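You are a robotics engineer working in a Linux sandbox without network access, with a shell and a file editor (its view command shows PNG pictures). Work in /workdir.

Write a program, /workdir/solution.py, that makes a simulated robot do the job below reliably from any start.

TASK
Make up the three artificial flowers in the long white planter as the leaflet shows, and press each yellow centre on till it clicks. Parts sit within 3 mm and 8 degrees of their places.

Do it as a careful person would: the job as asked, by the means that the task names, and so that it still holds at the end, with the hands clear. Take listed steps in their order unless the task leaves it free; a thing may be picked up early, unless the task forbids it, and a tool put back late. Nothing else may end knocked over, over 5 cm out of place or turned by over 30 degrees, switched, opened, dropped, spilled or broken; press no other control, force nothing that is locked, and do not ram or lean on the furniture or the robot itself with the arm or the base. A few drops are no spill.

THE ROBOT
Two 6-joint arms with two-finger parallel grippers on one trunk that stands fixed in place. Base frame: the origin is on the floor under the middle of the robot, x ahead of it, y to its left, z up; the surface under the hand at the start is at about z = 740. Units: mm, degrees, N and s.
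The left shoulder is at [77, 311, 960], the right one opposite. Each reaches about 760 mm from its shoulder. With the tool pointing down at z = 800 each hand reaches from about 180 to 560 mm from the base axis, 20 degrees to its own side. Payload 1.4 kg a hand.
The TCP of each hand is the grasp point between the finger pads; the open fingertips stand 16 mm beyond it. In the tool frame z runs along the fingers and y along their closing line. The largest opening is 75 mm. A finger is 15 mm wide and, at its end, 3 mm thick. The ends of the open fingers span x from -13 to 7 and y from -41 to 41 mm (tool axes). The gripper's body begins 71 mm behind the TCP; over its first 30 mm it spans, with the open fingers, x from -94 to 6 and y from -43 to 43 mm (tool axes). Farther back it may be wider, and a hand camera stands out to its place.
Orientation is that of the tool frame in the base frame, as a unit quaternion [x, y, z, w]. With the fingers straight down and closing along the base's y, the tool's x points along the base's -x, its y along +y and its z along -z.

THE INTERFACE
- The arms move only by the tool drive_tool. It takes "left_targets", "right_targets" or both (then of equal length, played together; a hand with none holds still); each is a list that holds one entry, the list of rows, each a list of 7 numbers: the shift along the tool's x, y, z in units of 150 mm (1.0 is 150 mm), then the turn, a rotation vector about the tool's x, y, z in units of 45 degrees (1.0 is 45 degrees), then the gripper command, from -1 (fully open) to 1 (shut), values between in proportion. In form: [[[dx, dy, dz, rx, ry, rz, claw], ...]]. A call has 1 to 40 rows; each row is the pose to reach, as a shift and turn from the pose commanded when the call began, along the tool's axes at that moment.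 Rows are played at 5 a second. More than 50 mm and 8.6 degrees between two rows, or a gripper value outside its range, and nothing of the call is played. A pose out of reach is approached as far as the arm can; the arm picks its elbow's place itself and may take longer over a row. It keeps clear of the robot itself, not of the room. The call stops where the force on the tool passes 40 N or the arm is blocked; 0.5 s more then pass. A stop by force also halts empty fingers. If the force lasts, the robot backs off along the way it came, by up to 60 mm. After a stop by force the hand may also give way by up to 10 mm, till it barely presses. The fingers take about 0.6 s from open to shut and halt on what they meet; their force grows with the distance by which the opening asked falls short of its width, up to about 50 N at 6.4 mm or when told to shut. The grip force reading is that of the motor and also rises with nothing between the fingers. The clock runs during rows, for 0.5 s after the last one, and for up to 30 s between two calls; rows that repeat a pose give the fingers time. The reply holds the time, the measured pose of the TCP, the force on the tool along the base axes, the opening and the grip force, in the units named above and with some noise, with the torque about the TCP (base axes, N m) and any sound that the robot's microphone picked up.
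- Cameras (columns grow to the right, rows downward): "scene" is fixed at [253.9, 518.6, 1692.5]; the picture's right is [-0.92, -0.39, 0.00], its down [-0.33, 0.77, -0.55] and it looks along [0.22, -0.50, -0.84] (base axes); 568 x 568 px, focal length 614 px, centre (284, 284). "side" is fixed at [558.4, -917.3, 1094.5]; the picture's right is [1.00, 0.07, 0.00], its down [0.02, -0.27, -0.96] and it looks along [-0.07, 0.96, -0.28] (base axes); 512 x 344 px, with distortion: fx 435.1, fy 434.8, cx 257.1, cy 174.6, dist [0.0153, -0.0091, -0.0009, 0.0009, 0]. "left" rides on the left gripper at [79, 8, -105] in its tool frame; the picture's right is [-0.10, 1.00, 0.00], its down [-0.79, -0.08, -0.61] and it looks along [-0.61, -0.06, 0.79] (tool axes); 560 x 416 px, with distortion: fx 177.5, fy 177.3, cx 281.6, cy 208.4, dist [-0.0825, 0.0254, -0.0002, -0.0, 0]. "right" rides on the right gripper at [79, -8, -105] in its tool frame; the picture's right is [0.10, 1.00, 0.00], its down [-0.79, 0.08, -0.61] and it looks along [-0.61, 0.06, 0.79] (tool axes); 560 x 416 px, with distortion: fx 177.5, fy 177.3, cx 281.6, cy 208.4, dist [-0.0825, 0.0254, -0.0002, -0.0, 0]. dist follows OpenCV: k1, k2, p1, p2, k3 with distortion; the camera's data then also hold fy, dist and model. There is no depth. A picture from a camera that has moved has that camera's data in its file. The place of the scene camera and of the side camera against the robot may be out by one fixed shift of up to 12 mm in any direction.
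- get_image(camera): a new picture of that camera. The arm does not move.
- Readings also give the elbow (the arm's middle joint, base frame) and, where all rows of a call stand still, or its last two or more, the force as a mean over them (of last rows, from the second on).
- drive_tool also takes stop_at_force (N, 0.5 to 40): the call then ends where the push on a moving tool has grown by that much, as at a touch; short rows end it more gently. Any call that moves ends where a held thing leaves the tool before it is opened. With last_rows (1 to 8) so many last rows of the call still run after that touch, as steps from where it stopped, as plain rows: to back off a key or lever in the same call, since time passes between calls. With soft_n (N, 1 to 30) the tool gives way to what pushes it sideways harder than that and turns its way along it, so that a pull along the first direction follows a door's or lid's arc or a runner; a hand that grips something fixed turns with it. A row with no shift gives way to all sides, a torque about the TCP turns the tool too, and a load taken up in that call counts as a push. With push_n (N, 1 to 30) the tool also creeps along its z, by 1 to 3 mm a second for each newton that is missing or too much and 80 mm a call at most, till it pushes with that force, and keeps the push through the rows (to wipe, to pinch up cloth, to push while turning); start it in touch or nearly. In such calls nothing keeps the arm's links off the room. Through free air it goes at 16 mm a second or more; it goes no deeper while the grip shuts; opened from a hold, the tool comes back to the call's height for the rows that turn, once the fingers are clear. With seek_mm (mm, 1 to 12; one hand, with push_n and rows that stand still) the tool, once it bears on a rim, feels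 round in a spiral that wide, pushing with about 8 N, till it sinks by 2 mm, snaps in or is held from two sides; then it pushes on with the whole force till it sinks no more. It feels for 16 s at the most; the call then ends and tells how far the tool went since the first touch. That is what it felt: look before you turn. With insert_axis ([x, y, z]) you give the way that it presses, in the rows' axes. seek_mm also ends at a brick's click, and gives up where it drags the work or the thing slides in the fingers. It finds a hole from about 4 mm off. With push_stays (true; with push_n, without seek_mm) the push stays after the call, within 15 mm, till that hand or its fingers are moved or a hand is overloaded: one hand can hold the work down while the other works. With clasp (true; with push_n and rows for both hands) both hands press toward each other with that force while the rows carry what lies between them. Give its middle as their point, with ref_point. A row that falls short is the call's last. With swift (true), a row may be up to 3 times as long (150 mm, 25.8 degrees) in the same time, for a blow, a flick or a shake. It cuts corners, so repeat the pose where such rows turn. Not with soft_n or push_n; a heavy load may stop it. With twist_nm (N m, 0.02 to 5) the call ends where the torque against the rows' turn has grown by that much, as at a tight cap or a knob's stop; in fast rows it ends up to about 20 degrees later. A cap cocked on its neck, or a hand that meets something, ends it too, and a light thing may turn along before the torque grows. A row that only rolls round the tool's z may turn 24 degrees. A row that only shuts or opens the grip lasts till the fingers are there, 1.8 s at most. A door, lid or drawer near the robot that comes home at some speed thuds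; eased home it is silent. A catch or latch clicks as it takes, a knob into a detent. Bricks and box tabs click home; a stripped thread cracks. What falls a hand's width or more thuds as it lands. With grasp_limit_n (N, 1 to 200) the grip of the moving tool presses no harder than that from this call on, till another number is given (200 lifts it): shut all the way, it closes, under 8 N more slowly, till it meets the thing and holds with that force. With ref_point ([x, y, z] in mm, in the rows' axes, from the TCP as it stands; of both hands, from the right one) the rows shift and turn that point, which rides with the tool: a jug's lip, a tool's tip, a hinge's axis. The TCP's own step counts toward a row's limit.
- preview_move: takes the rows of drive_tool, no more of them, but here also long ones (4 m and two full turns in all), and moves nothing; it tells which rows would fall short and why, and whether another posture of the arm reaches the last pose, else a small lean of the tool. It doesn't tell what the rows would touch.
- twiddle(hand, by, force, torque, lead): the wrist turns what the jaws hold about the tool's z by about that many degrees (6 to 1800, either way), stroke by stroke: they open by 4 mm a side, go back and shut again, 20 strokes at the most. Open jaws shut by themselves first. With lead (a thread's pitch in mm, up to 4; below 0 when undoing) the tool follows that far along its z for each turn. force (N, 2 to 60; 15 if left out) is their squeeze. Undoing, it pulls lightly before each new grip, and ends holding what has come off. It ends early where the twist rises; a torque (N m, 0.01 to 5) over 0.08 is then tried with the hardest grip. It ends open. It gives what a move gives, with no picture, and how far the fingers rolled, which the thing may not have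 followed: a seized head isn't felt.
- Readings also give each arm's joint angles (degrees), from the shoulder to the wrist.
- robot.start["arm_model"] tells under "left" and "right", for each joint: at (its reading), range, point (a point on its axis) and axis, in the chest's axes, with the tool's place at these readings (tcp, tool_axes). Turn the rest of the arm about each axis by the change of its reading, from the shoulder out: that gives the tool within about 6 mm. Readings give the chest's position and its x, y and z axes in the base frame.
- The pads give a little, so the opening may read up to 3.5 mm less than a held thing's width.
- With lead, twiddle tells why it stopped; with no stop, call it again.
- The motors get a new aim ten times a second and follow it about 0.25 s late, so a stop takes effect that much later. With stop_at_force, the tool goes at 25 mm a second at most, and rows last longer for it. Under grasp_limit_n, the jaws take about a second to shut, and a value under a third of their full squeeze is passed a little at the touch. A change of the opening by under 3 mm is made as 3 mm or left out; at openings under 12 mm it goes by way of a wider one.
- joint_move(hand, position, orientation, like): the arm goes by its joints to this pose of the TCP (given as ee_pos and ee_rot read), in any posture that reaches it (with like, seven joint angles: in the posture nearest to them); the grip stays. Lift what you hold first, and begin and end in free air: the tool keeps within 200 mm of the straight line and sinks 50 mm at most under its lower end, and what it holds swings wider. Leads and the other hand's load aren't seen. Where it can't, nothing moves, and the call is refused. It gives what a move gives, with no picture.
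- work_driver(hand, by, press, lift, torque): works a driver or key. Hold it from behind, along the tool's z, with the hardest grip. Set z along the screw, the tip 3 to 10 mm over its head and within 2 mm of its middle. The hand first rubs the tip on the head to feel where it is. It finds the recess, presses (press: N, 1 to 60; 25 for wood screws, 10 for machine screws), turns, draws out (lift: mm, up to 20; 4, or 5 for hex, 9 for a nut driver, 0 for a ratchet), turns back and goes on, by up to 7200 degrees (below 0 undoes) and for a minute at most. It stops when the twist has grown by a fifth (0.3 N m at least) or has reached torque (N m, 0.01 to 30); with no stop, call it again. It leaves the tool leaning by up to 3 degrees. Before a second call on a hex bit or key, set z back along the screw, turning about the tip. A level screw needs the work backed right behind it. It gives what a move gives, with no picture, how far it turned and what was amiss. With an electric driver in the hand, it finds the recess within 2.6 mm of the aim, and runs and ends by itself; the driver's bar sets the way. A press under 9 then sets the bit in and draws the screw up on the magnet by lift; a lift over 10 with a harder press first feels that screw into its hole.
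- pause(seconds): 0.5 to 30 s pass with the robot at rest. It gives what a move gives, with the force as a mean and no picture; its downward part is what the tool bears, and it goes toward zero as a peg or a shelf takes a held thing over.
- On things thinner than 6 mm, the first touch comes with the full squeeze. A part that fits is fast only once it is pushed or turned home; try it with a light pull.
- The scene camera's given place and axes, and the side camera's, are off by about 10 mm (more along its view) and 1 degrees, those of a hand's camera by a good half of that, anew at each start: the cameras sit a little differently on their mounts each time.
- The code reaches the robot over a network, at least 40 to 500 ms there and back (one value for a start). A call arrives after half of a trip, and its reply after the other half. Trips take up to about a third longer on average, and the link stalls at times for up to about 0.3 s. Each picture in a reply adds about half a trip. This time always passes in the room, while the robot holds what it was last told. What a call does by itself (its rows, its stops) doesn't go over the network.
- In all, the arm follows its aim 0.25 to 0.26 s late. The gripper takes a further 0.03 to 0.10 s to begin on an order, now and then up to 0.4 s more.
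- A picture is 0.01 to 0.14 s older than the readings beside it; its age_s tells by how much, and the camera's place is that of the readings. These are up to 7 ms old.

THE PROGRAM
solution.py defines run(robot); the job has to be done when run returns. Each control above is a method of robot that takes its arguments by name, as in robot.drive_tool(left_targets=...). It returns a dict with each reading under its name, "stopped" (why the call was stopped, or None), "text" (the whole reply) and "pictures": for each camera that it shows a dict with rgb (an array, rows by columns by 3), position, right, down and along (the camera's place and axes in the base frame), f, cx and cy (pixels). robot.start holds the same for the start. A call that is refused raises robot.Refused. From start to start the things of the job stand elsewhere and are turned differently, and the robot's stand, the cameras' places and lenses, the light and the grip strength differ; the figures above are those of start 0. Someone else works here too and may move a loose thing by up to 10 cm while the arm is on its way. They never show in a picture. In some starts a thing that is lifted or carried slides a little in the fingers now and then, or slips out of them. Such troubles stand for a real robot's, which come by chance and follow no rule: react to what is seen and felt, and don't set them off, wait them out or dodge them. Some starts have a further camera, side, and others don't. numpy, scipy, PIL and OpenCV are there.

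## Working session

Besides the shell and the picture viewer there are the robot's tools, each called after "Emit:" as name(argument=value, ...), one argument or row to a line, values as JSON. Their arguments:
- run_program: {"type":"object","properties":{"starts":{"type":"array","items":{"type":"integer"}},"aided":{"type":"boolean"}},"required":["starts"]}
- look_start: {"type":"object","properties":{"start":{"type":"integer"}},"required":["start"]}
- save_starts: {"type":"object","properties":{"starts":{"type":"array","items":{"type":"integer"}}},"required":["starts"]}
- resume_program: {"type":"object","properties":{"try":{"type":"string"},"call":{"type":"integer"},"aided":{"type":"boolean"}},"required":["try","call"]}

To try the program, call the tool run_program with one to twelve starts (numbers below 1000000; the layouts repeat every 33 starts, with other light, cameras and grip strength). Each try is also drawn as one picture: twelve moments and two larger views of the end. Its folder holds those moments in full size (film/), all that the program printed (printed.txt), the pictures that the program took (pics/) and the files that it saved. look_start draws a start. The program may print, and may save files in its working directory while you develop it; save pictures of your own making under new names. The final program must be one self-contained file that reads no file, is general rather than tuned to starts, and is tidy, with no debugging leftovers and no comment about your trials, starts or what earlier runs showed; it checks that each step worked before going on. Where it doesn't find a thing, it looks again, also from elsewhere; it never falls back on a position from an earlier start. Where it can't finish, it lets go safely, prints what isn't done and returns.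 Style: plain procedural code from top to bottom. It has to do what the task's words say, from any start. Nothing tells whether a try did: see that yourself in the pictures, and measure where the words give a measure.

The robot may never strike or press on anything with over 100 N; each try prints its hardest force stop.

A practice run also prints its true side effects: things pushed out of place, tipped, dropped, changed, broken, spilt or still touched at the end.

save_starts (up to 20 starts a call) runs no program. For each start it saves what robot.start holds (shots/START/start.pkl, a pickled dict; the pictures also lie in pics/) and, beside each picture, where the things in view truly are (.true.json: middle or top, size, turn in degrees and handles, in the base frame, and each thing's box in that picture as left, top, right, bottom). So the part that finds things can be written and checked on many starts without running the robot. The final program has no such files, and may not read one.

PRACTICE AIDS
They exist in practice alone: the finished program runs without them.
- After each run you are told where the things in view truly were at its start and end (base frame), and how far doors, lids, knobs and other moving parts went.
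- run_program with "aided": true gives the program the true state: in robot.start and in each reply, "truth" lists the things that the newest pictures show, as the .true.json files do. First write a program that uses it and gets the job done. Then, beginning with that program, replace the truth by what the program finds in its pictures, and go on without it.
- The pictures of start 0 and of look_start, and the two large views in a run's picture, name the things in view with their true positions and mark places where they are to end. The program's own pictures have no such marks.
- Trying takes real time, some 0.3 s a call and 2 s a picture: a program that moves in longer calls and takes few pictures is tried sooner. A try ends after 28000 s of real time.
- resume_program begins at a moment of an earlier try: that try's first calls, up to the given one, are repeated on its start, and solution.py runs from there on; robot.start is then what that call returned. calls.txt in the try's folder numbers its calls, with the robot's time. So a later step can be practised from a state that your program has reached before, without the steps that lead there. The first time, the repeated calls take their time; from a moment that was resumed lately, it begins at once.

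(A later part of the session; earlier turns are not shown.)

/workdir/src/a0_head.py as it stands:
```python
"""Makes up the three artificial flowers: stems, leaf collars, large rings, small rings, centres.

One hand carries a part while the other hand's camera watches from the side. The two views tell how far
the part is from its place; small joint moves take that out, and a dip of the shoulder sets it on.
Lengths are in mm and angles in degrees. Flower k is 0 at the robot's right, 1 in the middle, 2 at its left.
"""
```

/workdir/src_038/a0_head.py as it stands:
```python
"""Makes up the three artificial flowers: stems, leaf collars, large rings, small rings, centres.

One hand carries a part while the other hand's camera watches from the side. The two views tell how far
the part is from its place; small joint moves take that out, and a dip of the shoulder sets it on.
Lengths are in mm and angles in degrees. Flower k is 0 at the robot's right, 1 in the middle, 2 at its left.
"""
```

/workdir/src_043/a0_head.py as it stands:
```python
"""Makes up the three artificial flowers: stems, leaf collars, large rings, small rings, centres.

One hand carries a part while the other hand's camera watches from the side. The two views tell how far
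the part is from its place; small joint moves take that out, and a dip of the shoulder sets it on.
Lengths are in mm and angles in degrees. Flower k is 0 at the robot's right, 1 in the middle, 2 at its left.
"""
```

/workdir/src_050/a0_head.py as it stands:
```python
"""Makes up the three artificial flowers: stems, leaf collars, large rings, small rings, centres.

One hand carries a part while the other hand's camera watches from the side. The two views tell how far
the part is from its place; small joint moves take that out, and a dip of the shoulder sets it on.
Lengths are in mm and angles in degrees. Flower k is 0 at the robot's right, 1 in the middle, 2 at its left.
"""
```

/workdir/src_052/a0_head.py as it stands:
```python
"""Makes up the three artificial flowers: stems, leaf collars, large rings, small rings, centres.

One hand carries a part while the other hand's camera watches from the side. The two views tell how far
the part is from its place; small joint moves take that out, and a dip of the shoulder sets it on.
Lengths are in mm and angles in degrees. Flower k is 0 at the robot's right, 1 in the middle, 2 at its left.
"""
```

Emit:
resume_program(
  try="053_start1001",
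  call=585,
  aided=true,
)

```text
start 1001: the program ran to its end; ended at 1231 s after 170 calls; force stops 0; side effects: none; picture: runs/054_start1001/film.png
truly, at the start (base frame, mm): flower planter middle [554.0, -65.0, 770.0], turned -83.0 degrees; flower stem middle [616.0, 400.0, 819.0], turned 93.0 degrees; leaf collar middle [546.0, 396.0, 772.0], turned 3.0 degrees; large petal ring middle [581.0, -315.0, 756.0], turned 92.0 degrees; small petal ring middle [498.0, -388.0, 757.0], turned 92.0 degrees; flower stem middle [620.0, 330.0, 819.0], turned 93.0 degrees; leaf collar middle [550.0, 326.0, 772.0], turned 3.0 degrees; large petal ring middle [583.0, -385.0, 756.0], turned 92.0 degrees; small petal ring middle [494.0, -248.0, 757.0], turned 92.0 degrees; flower stem middle [624.0, 260.0, 819.0], turned 93.0 degrees; leaf collar middle [554.0, 256.0, 772.0], turned 3.0 degrees; large petal ring middle [579.0, -245.0, 756.0], turned 92.0 degrees; small petal ring middle [496.0, -318.0, 757.0], turned 92.0 degrees; flower centre middle [478.0, 392.0, 770.0], turned 93.0 degrees; flower centre middle [482.0, 322.0, 770.0], turned 93.0 degrees; flower centre middle [486.0, 252.0, 770.0], turned 93.0 degrees
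truly, at the end (base frame, mm): flower planter middle [555.0, -66.0, 770.0], turned -82.0 degrees; flower stem middle [546.0, 3.0, 829.0], turned 52.0 degrees; leaf collar middle [545.0, 3.0, 839.0], turned 7.0 degrees; large petal ring middle [545.0, 3.0, 887.0], turned 123.0 degrees; small petal ring middle [565.0, -136.0, 897.0], turned 158.0 degrees; flower stem middle [555.0, -66.0, 849.0], turned 54.0 degrees; leaf collar middle [555.0, -66.0, 859.0], turned -47.0 degrees; large petal ring middle [555.0, -65.0, 907.0], turned 123.0 degrees; small petal ring middle [555.0, -66.0, 917.0], turned 97.0 degrees; flower stem middle [565.0, -136.0, 829.0], turned 60.0 degrees; leaf collar middle [564.0, -135.0, 839.0], turned 9.0 degrees; large petal ring middle [564.0, -135.0, 887.0], turned 124.0 degrees; small petal ring middle [545.0, 3.0, 897.0], turned 157.0 degrees; flower centre middle [546.0, 3.0, 906.0], turned 57.0 degrees; flower centre middle [555.0, -66.0, 926.0], turned 54.0 degrees; flower centre middle [565.0, -136.0, 906.0], turned 50.0 degrees
```

```bash
cd /workdir && grep -E "LEAN|END|UNF" runs/054_start1001/out.txt | cut -c1-220; cat runs/054_start1001/printed.txt | cut -c1-200 | head; wc -l src/*.py; cat fin.sh
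```

```text
  LEAN Y0 [-3.4  3.6]  w 15.5 [ 535.8 -114.8  938.9] (565 -136 906 y50 t0) st(565 -136 829 y60 t0)
END Y0 t 1049.8 st(0 -1 0 t0) co(-1 0 0 y1 t0) la(-1 0 0 y0 t0) sm(-1 -1 0 y0 t0) ce(0 -1 0 t0) P(555 -66 y-82)
  LEAN Y2 [-3.7  0.3]  w 14.5 [515.5  19.5 935.5] (546 3 906 y57 t0) st(546 3 829 y52 t0)
END Y2 t 1128.4 st(1 0 0 t0) co(0 0 0 y-1 t0) la(0 0 0 y-1 t0) sm(0 0 0 y-1 t0) ce(1 0 0 t0) P(555 -66 y-82)
  LEAN Y1 [-3.8  2.7] [-0.3  0.8] w 10.9 [554.6 -69.4 933.9] (555 -66 926 y54 t1) st(555 -66 850 y54 t0)
  LEAN Y1 [-3.6  2.4] [-0.1  0.5] w 14.9 [524.6 -46.5 948.1] (555 -66 926 y54 t0) st(555 -66 849 y54 t0)
END Y1 t 1223.3 st(0 0 0 t0) co(0 0 0 y0 t0) la(0 1 0 y-1 t0) sm(0 0 0 y-1 t0) ce(0 0 0 t0) P(555 -66 y-82)
    6 src/a0_head.py
  117 src/a_geom.py
   99 src/b_see.py
   56 src/c0_const.py
   63 src/d_move.py
  128 src/e_look.py
  133 src/f_glide.py
  226 src/g_parts.py
  568 src/h_steps.py
   28 src/i_run.py
  118 src/x_dev.py
 1542 total
#!/bin/bash
# the final build
cd /workdir; cat src/a0_head.py src/a_geom.py src/c0_const.py src/b_see.py src/d_move.py src/e_look.py src/f_glide.py src/g_parts.py src/h_steps.py src/i_run.py | grep -v '# DEV$' | cat -s | python -c "
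import sys,re
s=sys.stdin.read()
s=re.sub(r'\n+(?=(def |class |# -{10}))','\n\n\n',s)
s=re.sub(r'(# -{10}.*)\n+',r'\1\n\n',s)
open('solution.py','w').write(s)"
python -m py_compile solution.py
```

```bash
cd /workdir && cat src/h_steps.py src/i_run.py
```

```text
# ---------------------------------------------------------------- looking and aligning

def spot(arm, kind, point):
    return placed(arm["state"][POSE[kind]], point)


def yaw_of(arm, kind):
    return arm["state"][POSE[kind]][2]


def on_stem(arm, k, height):
    """The point at that height on the stem in hole k, if it stands upright."""
    return spot(arm, "planter", [SPACING * (1 - k), 0, FOAM_Z - SUNK[k] + height])


def on_peg(arm, part, peg):
    """Where a part stands on its board; the pegs count from right to left."""
    return spot(arm, part["board"], [part["x"], SPACING * (peg - 1), THINGS[part["board"]]["top"]])


def prepare(arm):
    """Finds the colour cast of a hand's camera and its true place on the hand."""
    side, views = arm["side"], []
    anchor(arm, solve(arm, [340, side * 300, 990], attitude(0, 10), arm["q"])[0])
    for x, y, heading in ((310, 140, -35), (290, 120, -60), (270, 200, -45), (300, 100, -20), (320, 170, -50),
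                          (280, 170, -15), (330, 110, -40), (260, 140, -55)):
        glide(arm, (np.array([x, side * y, 900.0]), attitude(side * heading, 0)))
        views.append(photo(arm))
        brightest = dict(views[-1], soft=np.max([view["soft"] for view in views], 0))
        tips = find_fingertips(brightest) if len(views) > 4 else None
        if len(views) > 4: print("  NOTE" if len(views) > 5 else "", "tips", tips); keep(f"tips_{arm['hand']}", arm, dict(brightest, rgb=brightest["soft"]))  # DEV
        if tips is not None and fit_mount(arm, brightest, tips):
            arm["white"] = np.median(views[0]["rgb"][100:180, 240:320].reshape(-1, 3), 0)
            return
    raise Unfinished(f"the {arm['hand']} camera doesn't see its fingertips")


def overlook(arm, x, y, heading):
    """A picture from high above the hand's own side of the table."""
    travel(arm, (np.array([x, arm["side"] * y, 990.0]), attitude(arm["side"] * heading, 20)))
    return photo(arm)


def survey(arm, *kinds):
    """Finds things from high above, from one place after another."""
    for place in LOOKOUTS:
        view = overlook(arm, *place)
        kinds = [kind for kind in kinds if not locate(arm, view, kind)]
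        if not kinds:
            return
    raise Unfinished(f"the {kinds[0]} isn't to be seen")


def sort_rings(arm, part):
    """Notes the pegs of the three flowers' rings of one size: the pink one is for the middle flower."""
    patch = np.stack(np.meshgrid(*[np.arange(-15.0, 16, 3)] * 2, [10.0]), -1).reshape(-1, 3)
    for place in LOOKOUTS:
        view = overlook(arm, *place)
        if locate(arm, view, part["board"]):
            view = aimed(arm, view)
            pink = [sample(view["pink"], project(view, on_peg(arm, part, peg) + patch)).mean() for peg in range(3)]
            print("  pink", np.array(pink) * 100)  # DEV
            if max(pink) > 0.3:
                middle, near, far = sorted(range(3), key=lambda peg: abs(peg - np.argmax(pink)))
                arm["pegs"][part["name"]] = far, middle, near
                return
    raise Unfinished(f"the pink {part['name']} isn't to be seen")


def shift_of(arm, kind):
    """Looks at a thing again; tells how far it is from where it was expected, or None if it isn't seen."""
    before = arm["state"][POSE[kind]].copy()
    if not locate(arm, photo(arm), kind):
        return None
    return np.linalg.norm((arm["state"][POSE[kind]] - before) * [1, 1, 2])


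def study(arm, kind, pose_for):
    """Finds a thing from the pose that pose_for tells, else from higher up; again if it wasn't where expected."""
    higher = 0
    for _ in range(6):
        tcp, axes = pose_for()
        travel(arm, (tcp + higher * UP, axes))
        shift = shift_of(arm, kind)
        if shift is None:
            survey(arm, kind)
            higher += 15
        elif shift < 20:
            return
    raise Unfinished(f"the {kind} isn't to be seen from close by")


def stand_back(arm):
    """Takes a hand away from the planter, to above its own board."""
    travel(arm, (np.array([430, arm["side"] * 290, CRUISE_Z]), attitude(0, 45)))


def watch_hole(helper, k, way):
    """Puts the right hand's camera where it looks at hole k along the bearing way."""
    helper["claw"] = 0.9
    study(helper, "planter",
          lambda: eye_at(helper, on_stem(helper, k, SUNK[k]) - 240 * along(way) + 170 * UP, way - 40, 45))


def watch_from_above(helper, k, aside):
    """Puts the right hand's camera where it sees the whole of stem k from a little above."""
    def pose(distance=225, z=990, heading=122, pitch=42):
        yaw = yaw_of(helper, "planter") + aside
        return eye_at(helper, np.r_[(on_stem(helper, k, 0) - distance * along(yaw + 148))[:2], z], yaw + heading, pitch)

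    study(helper, "planter", pose)
    glide(helper, pose(190, 960, 109, 58))


def watch_from_below(helper, k, aside):
    """Puts the left hand's camera where it looks up at the tip of stem k, past the leaves."""
    def pose(distance=190, drop=-60, turned=10, pitch=45):
        tip, way = on_stem(helper, k, STEM), yaw_of(helper, "planter") + 60
        way = max(way, radial(helper, tip - 170 * along(way) + [0, 65, 0]) - 48) + aside
        return eye_at(helper, tip - distance * along(way) - drop * UP, way - turned, pitch)

    study(helper, "planter", pose)
    glide(helper, pose(170, 0, 30, 80), pose(170, 65, 30, 90))


def watch(arm, helper, part, k, aside=0):
    """Takes the working hand away and the helper's camera to where it will see a part go on stem k."""
    stand_back(arm)
    helper["claw"] = 0.9
    (watch_from_below if "petals" in part else watch_from_above)(helper, k, aside)


def both_views(arm, helper):
    """Pictures of both hands' cameras, in the working arm's frame."""
    planter = POSE["planter"]
    return [photo(arm), carried(photo(helper), helper["state"][planter], arm["state"][planter])]


def sight_stem(arm, helper, held):
    """The held stem's foot, the turn that sets it upright and its hole; None if they aren't seen."""
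    views, hole = both_views(arm, helper), on_stem(arm, held["k"], SUNK[held["k"]])
    tcp, axes = views[0]["tcp"], views[0]["tool"]
    foot, up = tcp + axes @ held["point"], axes @ held["up"]
    stems, scores = zip(*[find_stem(view, foot, up, [(6, 69)], 14) for view in views])
    holes = [find_hole(view, hole) if in_picture(view, project(view, hole), 1) else hole for view in views]
    if min(scores) < 0.35 or any(seen is None for seen in holes):
        return None
    bead = find_bead(views[1], plumb(views, stems, foot[2] + 55), plumb(views, stems, foot[2] + 92))
    low, high = plumb(views, stems, bead - 9), plumb(views, stems, bead + 9)
    up = unit(high - low)
    foot = on_line((low, high), find_bead(views[0], low, high)) - BEAD * up
    held["point"], held["up"] = (foot - tcp) @ axes, up @ axes
    aim = np.r_[cross(views, holes), hole[2]] - 0.3 * along(radial(arm, hole))
    return foot, np.degrees(np.cross(up, UP)), aim


def allow_for_roll(arm, held, view, bore):
    """Notes the spin of the hand that makes up for a ring that is clearly seen to have rolled in the fingers."""
    petals, spin = held["part"]["petals"], held.get("spin", 8.0)
    error = find_petals(view, bore, petals) - yaw_of(arm, "planter") + turn_of(held["axes"] @ tool_of(arm)[1].T)[2]
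    held["phase"] = held.get("phase", 0) + np.exp(1j * petals * np.radians(error))
    roll = np.degrees(np.angle(held["phase"])) / petals
    held["spin"] = spin + wrap(-roll * ramp(abs(roll), 3.5, 7.5) - spin, 360 / petals)
    DEV["roll"] = " roll %.1f %.1f spin %.1f" % (wrap(error, 360 / petals), roll, held["spin"])  # DEV


def sight_part(arm, helper, held):
    """The held part's lower end, the turn that it needs and its mark on the stem; None if they aren't seen."""
    part, k, views = held["part"], held["k"], both_views(arm, helper)
    tcp, axes = views[0]["tcp"], views[0]["tool"]
    point, spans = tcp + axes @ held["point"], [(int(SUNK[k]) + 6, 70), (85 if part is COLLAR else 102, 121)]
    bare = [part is not CENTRE and held["mark"] > NECK, (part is COLLAR or part is LARGE) and held["mark"] > NECK]
    stems, scores = zip(*[find_stem(view, on_stem(arm, k, rise), UP, spans + [(131, 148)] * pin, 14)
                          for view, pin, rise in zip(views, bare, (3, held["rise"]))])
    if "petals" in part:
        bore, matches = find_bore(views[1], point + (held["rise"] - 5) * UP, part["petals"])
        points, seen = [point, bore], matches > 0.5
    else:
        points, matches = zip(*[find_stub(view, point, slack, *part["shape"]) for view, slack in zip(views, (1.6, 10))])
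        seen = min(matches) > 0.4
    neck, clear = (0, 1) if "neck" in held else find_neck(views[1], stems[1], part is SMALL)
    held["log"] = dict(views=views, stems=stems, points=points, scores=scores, neck=neck + held["rise"], clear=clear, match=matches)  # DEV
    if not seen or min(scores) < 0.3 or clear < 0.2:
        return None
    held["rise"], held["neck"] = held["rise"] + neck, True
    place, neck = cross(views, points), on_line(stems[1], stems[1][0][2] + NECK + neck)
    top = plumb(views, stems, neck[2])[:2]
    if part is CENTRE:
        neck[2] += max(0.5, 27 * (views[1]["at"][2] - neck[2]) / np.linalg.norm(top - views[1]["at"][:2]) - 6.5)
    gap = height_at(views[1], points[1], place) - height_at(views[1], neck, top) - (held["mark"] - NECK)
    marks = [on_line(stem, end[2] - gap) for stem, end in zip(stems, points)]
    point = np.r_[place, points[0][2]]
    held["point"] = (point - tcp) @ axes * [1, 0, 1]
    if "petals" in part:
        allow_for_roll(arm, held, views[1], bore)
    twist = turn_of(turn(held.get("spin", 0) * UP) @ held["axes"] @ axes.T)
    return point, twist, np.r_[cross(views, marks), point[2] - gap]


def sight_lean(arm, helper, k):
    """How far the tip of stem k seems to stand beside its foot."""
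    views, spans = both_views(arm, helper), [(int(SUNK[k]) + 6, 70), (102, 121)]
    stems = [find_stem(view, on_stem(arm, k, 3), UP, spans, 14)[0] for view in views]
    return plumb(views, stems, FOAM_Z + STEM) - plumb(views, stems, FOAM_Z) - STEM * UP


def holds(arm, part):
    return abs(arm["width"] - part["width"]) < min(6, part["width"] / 2)


def check_load(arm):
    """Makes sure that the fingers still hold their part."""
    if not holds(arm, arm["load"]["part"]):
        raise Unfinished(f"a {arm.pop('load')['part']['name']} has slipped out of the fingers")


def align(arm, sight, gap, tolerance, aside):
    """Brings a held part to where a dip of the shoulder sets it on its target; returns the gap left, or None."""
    asked, lost = np.zeros(6), 0
    for count in range(20):
        check_load(arm)
        seen = sight()
        if seen is None:
            lost, asked = lost + 1, np.zeros(6)
            if lost == 4:
                return None
            dip(arm, -6)
            continue
        point, twist, target = seen
        lever = levers(arm, point)
        fall, nod = lever[:, 1] / -lever[2, 1], forward(arm, arm["q"])[3][:, 1] / -lever[2, 1]
        height = point[2] - target[2]
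        miss = (target + aside - point - fall * height)[:2]
        step = np.r_[0, 0, 0, np.linalg.solve((lever[:2] + np.outer(fall[:2], lever[2]))[:, 3:5], miss), 0]
        askew = np.linalg.norm(twist - nod * height) * (2 if arm["load"]["part"] is STALK and count < 8 else 1)
        learn(arm, asked, step)
        asked = np.zeros(6)
        if np.linalg.norm(miss) < tolerance * (1 + 0.1 * max(count - 4, 0)) and askew < 5 and height > 1.5:
            return height
        if np.linalg.norm(miss) > 6 or askew > 4.5 or abs(height - gap) > 16:
            tcp, axes = tool_of(arm)
            spin = turn(twist - nod * gap)
            goal = target + aside - fall * gap + spin @ (tcp - point)
            glide(arm, (goal + 8 * UP, spin @ axes), (goal, spin @ axes), speed=40, free=False)
            continue
        excess = height + lever[2] @ step - gap
        if not -4.5 < excess < 7:
            dip(arm, excess)
        asked = step * (np.abs(step) * np.linalg.norm(lever[:2], axis=0) > 0.5 * tolerance)
        nudge(arm, asked)
    return None


def thread(arm, sight, gap, tolerance, depth, enough):
    """Sets a held part on its target and dips it by depth; returns how far it is in, or None."""
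    ahead = along(radial(arm, corner(arm)))
    for forth, left in ((0, 0), (0, 0), (0, 1), (0, -1), (-1, 0), (1, 0), (0, 2), (0, -2)):
        aside = 1.3 * tolerance * (forth * ahead + left * np.cross(UP, ahead))
        height = align(arm, sight, gap, tolerance, aside)
        if height is None:
            return None
        before = corner(arm)[2]
        dip(arm, height + depth)
        sunk = before - corner(arm)[2] - height
        if sunk > enough:
            return sunk
        dip(arm, -gap - max(sunk, 0))
    return None


# ---------------------------------------------------------------- taking, setting on and letting go

def grasp(arm, part):
    """Shuts the fingers on a part and lifts it; tells whether they have it, free of its board."""
    tcp, axes = tool_of(arm)
    set_claw(arm, 0, grasp_limit_n=part["squeeze"])
    play(arm, [arm["command"]] * 3)
    if abs(arm["width"] - part["width"]) < 2.6:
        lift(arm, 25)
        if not holds(arm, part):
            return False
        if np.linalg.norm(tool_of(arm)[0] - tcp - 25 * UP) < 11:
            arm["load"] = {"part": part, "from": (tcp, axes)}
            return True
        glide(arm, (tcp, axes), speed=25, free=False)
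    set_claw(arm, part["opening"])
    lift(arm, 30)
    return False


def behind(arm, point, back, up):
    """The pose for holding a stem at point, drawn back and raised."""
    heading = radial(arm, point)
    return point - back * along(heading) + up * UP, attitude(heading, STALK["pitch"])


def take_stem(arm, k):
    """Draws a stem out of the board."""
    def pose(back, up):
        return behind(arm, np.r_[on_peg(arm, STALK, k)[:2], STALK["grip"]], back, up)

    for _ in range(3):
        arm["claw"] = claw_for(STALK["opening"])
        study(arm, "stem board", lambda: pose(150, 30))
        glide(arm, pose(50, 0), pose(0, 0), speed=90)
        if grasp(arm, STALK):
            return
    raise Unfinished("a stem can't be taken from the board")


def sight_peg(arm, part, base):
    """Where the part stands that is expected at base, seen between the open fingers; None if it isn't seen."""
    view = photo(arm)
    if "petals" in part:
        right = sideways(view, base)
        return base + ((corner(arm) - base) @ right + find_ring(view, corner(arm), arm["width"])) * right
    seen, match = find_stub(view, base, 8, *part["shape"])
    DEV["match"] = match  # DEV
    return seen if match > 0.8 and abs(seen[2] - base[2]) < 6 else None


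def grip_on(part, heading):
    """From a part's lower end to the fingertips' corner when they hold it."""
    return part["stub"] * UP + part["ahead"] * along(heading)


def straddle(arm, part, base, heading, sight):
    """Lowers the open fingers round the part that stands at base and centres them on it; tells whether it could."""
    grip, aim = grip_on(part, heading), base
    for _ in range(3):
        glide(arm, *[tips_at(aim + grip + up * UP, heading, part["pitch"]) for up in (45, 22)], speed=60)
        glide(arm, tips_at(aim + grip, heading, part["pitch"]), speed=40)
        asked = np.zeros(6)
        for count in range(7):
            seen = sight()
            if seen is None:
                print("  NOTE peg not seen", DEV["tag"], DEV["match"]); keep(f"{DEV['tag']}_n{DEV['rb'].n}", arm)  # DEV
                return False
            miss, lever = seen + grip - corner(arm), levers(arm, corner(arm))
            step = np.r_[0, 0, 0, np.linalg.lstsq(lever[:, 3:5], miss, rcond=None)[0], 0]
            learn(arm, asked, step)
            rest, asked = miss - lever @ step, step * (np.abs(step) * np.linalg.norm(lever, axis=0) > 0.7 + 0.1 * count)
            print("  LEVEL", count, -miss @ turn(heading * UP), (seen - base) @ turn(heading * UP), "rest %.1f match %.1f" % (np.linalg.norm(rest), DEV.pop("match", 0)))  # DEV
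            if np.linalg.norm(rest) > 2 or np.linalg.norm(miss) > 10:
                break
            if not asked.any():
                return True
            nudge(arm, asked)
        aim = aim + 0.7 * rest
    return False


def fetch(arm, part, peg, turned):
    """Takes a part from its peg, the hand's heading being the board's plus turned."""
    def place():
        return on_peg(arm, part, peg), yaw_of(arm, part["board"]) + turned

    def pose(back, up):
        base, heading = place()
        return tips_at(base + grip_on(part, heading) + up * UP - back * along(heading), heading, part["pitch"])

    anchor(arm, led(arm, arm["q"], 0))
    for _ in range(4):
        arm["claw"] = claw_for(part["opening"])
        study(arm, part["board"], lambda: pose(70, 70))
        glide(arm, pose(0, 95), pose(0, 72), speed=90)
        shift = shift_of(arm, part["board"])
        if shift is not None and shift < 20:
            base, heading = place()
            if not straddle(arm, part, base, heading, lambda: sight_peg(arm, part, base)):
                lift(arm, 45)
            elif grasp(arm, part):
                return
    raise Unfinished(f"a {part['name']} can't be taken from its peg")


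def bring(arm, part, k, heading):
    """Carries the held part to above the tip of stem k; returns what is known of the two."""
    def pose(back, up, raised=2.5):
        way = yaw_of(arm, "planter") + heading
        point = on_stem(arm, k, STEM + up) + grip_on(part, way) - (back + 3) * along(way)
        return tips_at(point, way, part["pitch"] + raised)

    study(arm, "planter", lambda: pose(100 if part is CENTRE else 60, 55))
    glide(arm, pose(0, 30), pose(0, 16), speed=70)
    axes = pose(0, 0, 0)[1]
    point = CORNER - grip_on(part, bearing(axes[:, 2])) @ axes
    return {"part": part, "k": k, "axes": axes, "point": point, "rise": 8.0 if "petals" in part else 4.0}


def set_on(arm, helper, part, k, heading):
    """Threads the held part on stem k, if need be watched from another side; returns how that stands."""
    for aside in ASIDE:
        if aside:
            lift(arm, 35)
            watch(arm, helper, part, k, aside)
        bare = photo(helper)
        held = bring(arm, part, k, heading)
        for mark, *stage in part["stages"]:
            held["mark"] = mark
            sunk = thread(arm, lambda: sight_part(arm, helper, held), *stage)
            if sunk is None:
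                break
        else:
            return dict(held, sunk=sunk, bare=bare)
    raise Unfinished(f"a {part['name']} doesn't go on its stem")


def let_go(arm, part):
    """Opens the fingers a little and takes them straight up off the part."""
    arm.pop("load", None)
    set_claw(arm, part["free"])
    lift(arm, 25)


def withdraw(arm):
    """Takes the fingers back and up from what they have let go of."""
    tcp, axes = tool_of(arm)
    back = along(bearing(axes[:, 2]))
    glide(arm, (tcp - 25 * back + 25 * UP, axes), (np.r_[(tcp - 80 * back)[:2], CRUISE_Z], axes))
    stand_back(arm)


def straighten(arm, sight):
    """Takes the held centre of a flower to above its foot; returns the lean that is left."""
    (goal, axes), lean = tool_of(arm), sight()
    for _ in range(4):
        if holds(arm, CENTRE) and 2.2 < np.linalg.norm(lean) < 12:
            goal = goal - lean
            glide(arm, (goal, axes), speed=15, free=False)
            lean = sight()
    return lean


def uncover(arm):
    """Lets go of a centre and draws back till the hand's camera sees the whole stem."""
    let_go(arm, CENTRE)
    tcp, axes = tool_of(arm)
    glide(arm, (tcp - 40 * along(bearing(axes[:, 2])), axes), speed=70)


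def leave_upright(arm, sight):
    """Straightens a flower and lets go of its centre, if need be again; tells whether it stays upright."""
    lean, heading = straighten(arm, sight), bearing(tool_of(arm)[1][:, 2])
    base = corner(arm) - lean - grip_on(CENTRE, heading)
    for attempt in range(3):
        uncover(arm)
        lean = sight()
        if np.linalg.norm(lean) < 3.5:
            return True
        if attempt < 2 and np.linalg.norm(lean) < 12:
            set_claw(arm, 22)
            if straddle(arm, CENTRE, base + lean, heading, lambda: base + lean):
                set_claw(arm, 0)
                straighten(arm, sight)
    return False


def put_back(arm):
    """Returns what a hand still holds to where it came from, and lets go of it there."""
    if "load" in arm:
        tcp, axes = arm["load"]["from"]
        lift(arm, 35)
        travel(arm, (tcp + 35 * UP, axes))
        glide(arm, (tcp, axes), speed=25, free=False)
        let_go(arm, arm["load"]["part"])
        withdraw(arm)


def confirm(helper, held):
    """Makes sure that the helper's camera sees the stem stand, and a part at its seat where it saw none before."""
    (low, high, half, least), k = held["part"]["seat"], held["k"]
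    foot, across = on_stem(helper, k, held["rise"]), np.arange(-half, half + 1.0)
    for _ in range(2):
        views = held["bare"], photo(helper)
        old, new = (np.sqrt(strip(view, foot + low * UP, foot + high * UP, across)[0] + 4) for view in views)
        stands = find_stem(views[1], foot, UP, [(int(SUNK[k]) + 6, 70), (102, 121)], 14)[1] > 0.35
        print("  CONFIRM", (np.linalg.norm(new - old, axis=2) > 1).sum(), least, stands); keep(DEV["tag"] + "_b", helper, held["bare"]); DEV["rise"] = held["rise"]  # DEV
        if stands and (np.linalg.norm(new - old, axis=2) > 1).sum() > least:
            return
    raise Unfinished(f"a {held['part']['name']} isn't in its place after it was let go")


def press_home(arm):
    """Presses straight down in short pushes of growing force; tells whether the click was heard."""
    for force in (15, 18, 21, 24, 26):
        play(arm, [push(arm, 4)] + [push(arm, 8)] * 3)
        reply = play(arm, [push(arm, force)] * 2 + [push(arm, 5)] * 2, swift=True)
        if "heard" in reply:
            break
    play(arm, [push(arm, 2), push(arm, 0)])
    play(arm, [push(arm, 0)])
    return any(sound in reply.get("heard", "") for sound in ("snap", "click"))


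# ---------------------------------------------------------------- the leaflet's steps

def plant_stem(arm, helper, part, k):
    def pose(back, up):
        return behind(arm, on_stem(arm, k, SUNK[k]), back, up)

    take_stem(arm, k)
    tcp, axes = arm["load"]["from"]
    held = {"part": part, "k": k, "point": (FOOT_Z - tcp[2]) * UP @ axes, "up": UP @ axes, "rise": 0}
    for aside in ASIDE:
        study(arm, "planter", lambda: pose(50, 135))
        watch_hole(helper, k, radial(arm, on_stem(arm, k, 0)) + 80 + aside)
        held["bare"] = photo(helper)
        glide(arm, pose(0, 130), pose(0, 119), speed=70)
        sunk = thread(arm, lambda: sight_stem(arm, helper, held), 9, 0.35, 12, 4)
        if sunk is not None:
            break
    else:
        raise Unfinished("a stem doesn't go into its hole")
    lift(arm, sunk + 3 - SUNK[k], 30)
    set_claw(arm, arm.pop("load")["part"]["free"])
    tcp, axes = tool_of(arm)
    back = along(radial(arm, tcp))
    glide(arm, (tcp - 50 * back + 10 * UP, axes), (tcp - 90 * back + 80 * UP, axes), speed=120, free=False)
    confirm(helper, held)


def fit_collar(arm, helper, part, k):
    turned = (-22, 22, -22)[k]
    watch(arm, helper, part, k)
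    fetch(arm, part, k, turned)
    heading = bearing(tool_of(arm)[1][:, 2])
    spun = find_leaf(photo(arm), corner(arm) - grip_on(part, heading), heading - turned + 180)
    print("  NOTE spun" if spun else "  leaf", DEV["leaf"])  # DEV
    held = set_on(arm, helper, part, k, LEAVES[k] + turned - spun)
    lift(arm, held["sunk"] - 50, 30)
    let_go(arm, part)
    withdraw(arm)
    confirm(helper, held)


def fit_ring(arm, helper, part, k):
    watch(arm, helper, part, k)
    peg, period = arm["pegs"][part["name"]][k], 360 / part["petals"]
    best = radial(arm, on_peg(arm, part, peg)) - yaw_of(arm, part["board"])
    fetch(arm, part, peg, best + wrap(90 + part["heading"] - best, period))
    rolled = 3.0 * max(WIDEST - arm["width"], 0) if part is LARGE else 0
    held = set_on(arm, helper, part, k, part["heading"] - rolled)
    if abs(part["onto"] - held["sunk"]) > 2:
        dip(arm, part["onto"] - held["sunk"])
    let_go(arm, part)
    withdraw(arm)
    confirm(helper, held)


def fit_centre(arm, helper, part, k):
    watch(arm, helper, part, k)
    fetch(arm, part, k, 0)
    held = set_on(arm, helper, part, k, radial(arm, on_stem(arm, k, 0)) - yaw_of(arm, "planter"))
    clicked, upright = press_home(arm), True
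    if k == 1 and clicked:
        upright = leave_upright(arm, lambda: sight_lean(arm, helper, k) - np.mean(arm["leans"], 0))
    else:
        uncover(arm)
        arm["leans"].append(sight_lean(arm, helper, k))
    withdraw(arm)
    if not clicked:
        raise Unfinished("a centre doesn't click")
    if not upright:
        raise Unfinished("the middle flower doesn't stay upright")
    confirm(helper, held)


def run(robot):
    left, right = make_arm(robot, "left"), make_arm(robot, "right")
    steps = [(plant_stem, left, right, STALK, k) for k in (0, 1, 2)]
    steps += [(fit_collar, left, right, COLLAR, k) for k in (0, 1, 2)]
    steps += [(fit_ring, right, left, ring, k) for ring in (LARGE, SMALL) for k in (0, 2, 1)]
    steps += [(fit_centre, left, right, CENTRE, k) for k in (0, 2, 1)]
    try:
        for arm, board in ((left, "stem board"), (right, "ring board")):
            prepare(arm)
            survey(arm, "planter", board)
        for ring in (LARGE, SMALL):
            sort_rings(right, ring)
        while steps:
            step, arm, helper, part, k = steps[0]
            step(arm, helper, part, k)
            steps.pop(0)
        print("The three flowers are made up, and each centre has clicked.")
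    except (Unfinished, robot.Refused) as reason:
        print(f"Stopped: {reason}.")
        print("Not done:", ", ".join(f"{('right', 'middle', 'left')[k]} {part['name']}" for *_, part, k in steps))
    for arm in (left, right):
        try:
            put_back(arm)
            stand_back(arm)
        except robot.Refused as reason:
            print(f"The {arm['hand']} hand can't be taken clear: {reason}.")
```

```bash
cd /workdir && ./fin.sh && cp solution.py tmp/final_055.py && rm -rf src_055 && cp -r src src_055 && wc -l solution.py && grep -nE "DEV|keep\(|open\(|truth" solution.py | head; python -m pyflakes solution.py 2>/dev/null | head
```

```text
1411 solution.py
```

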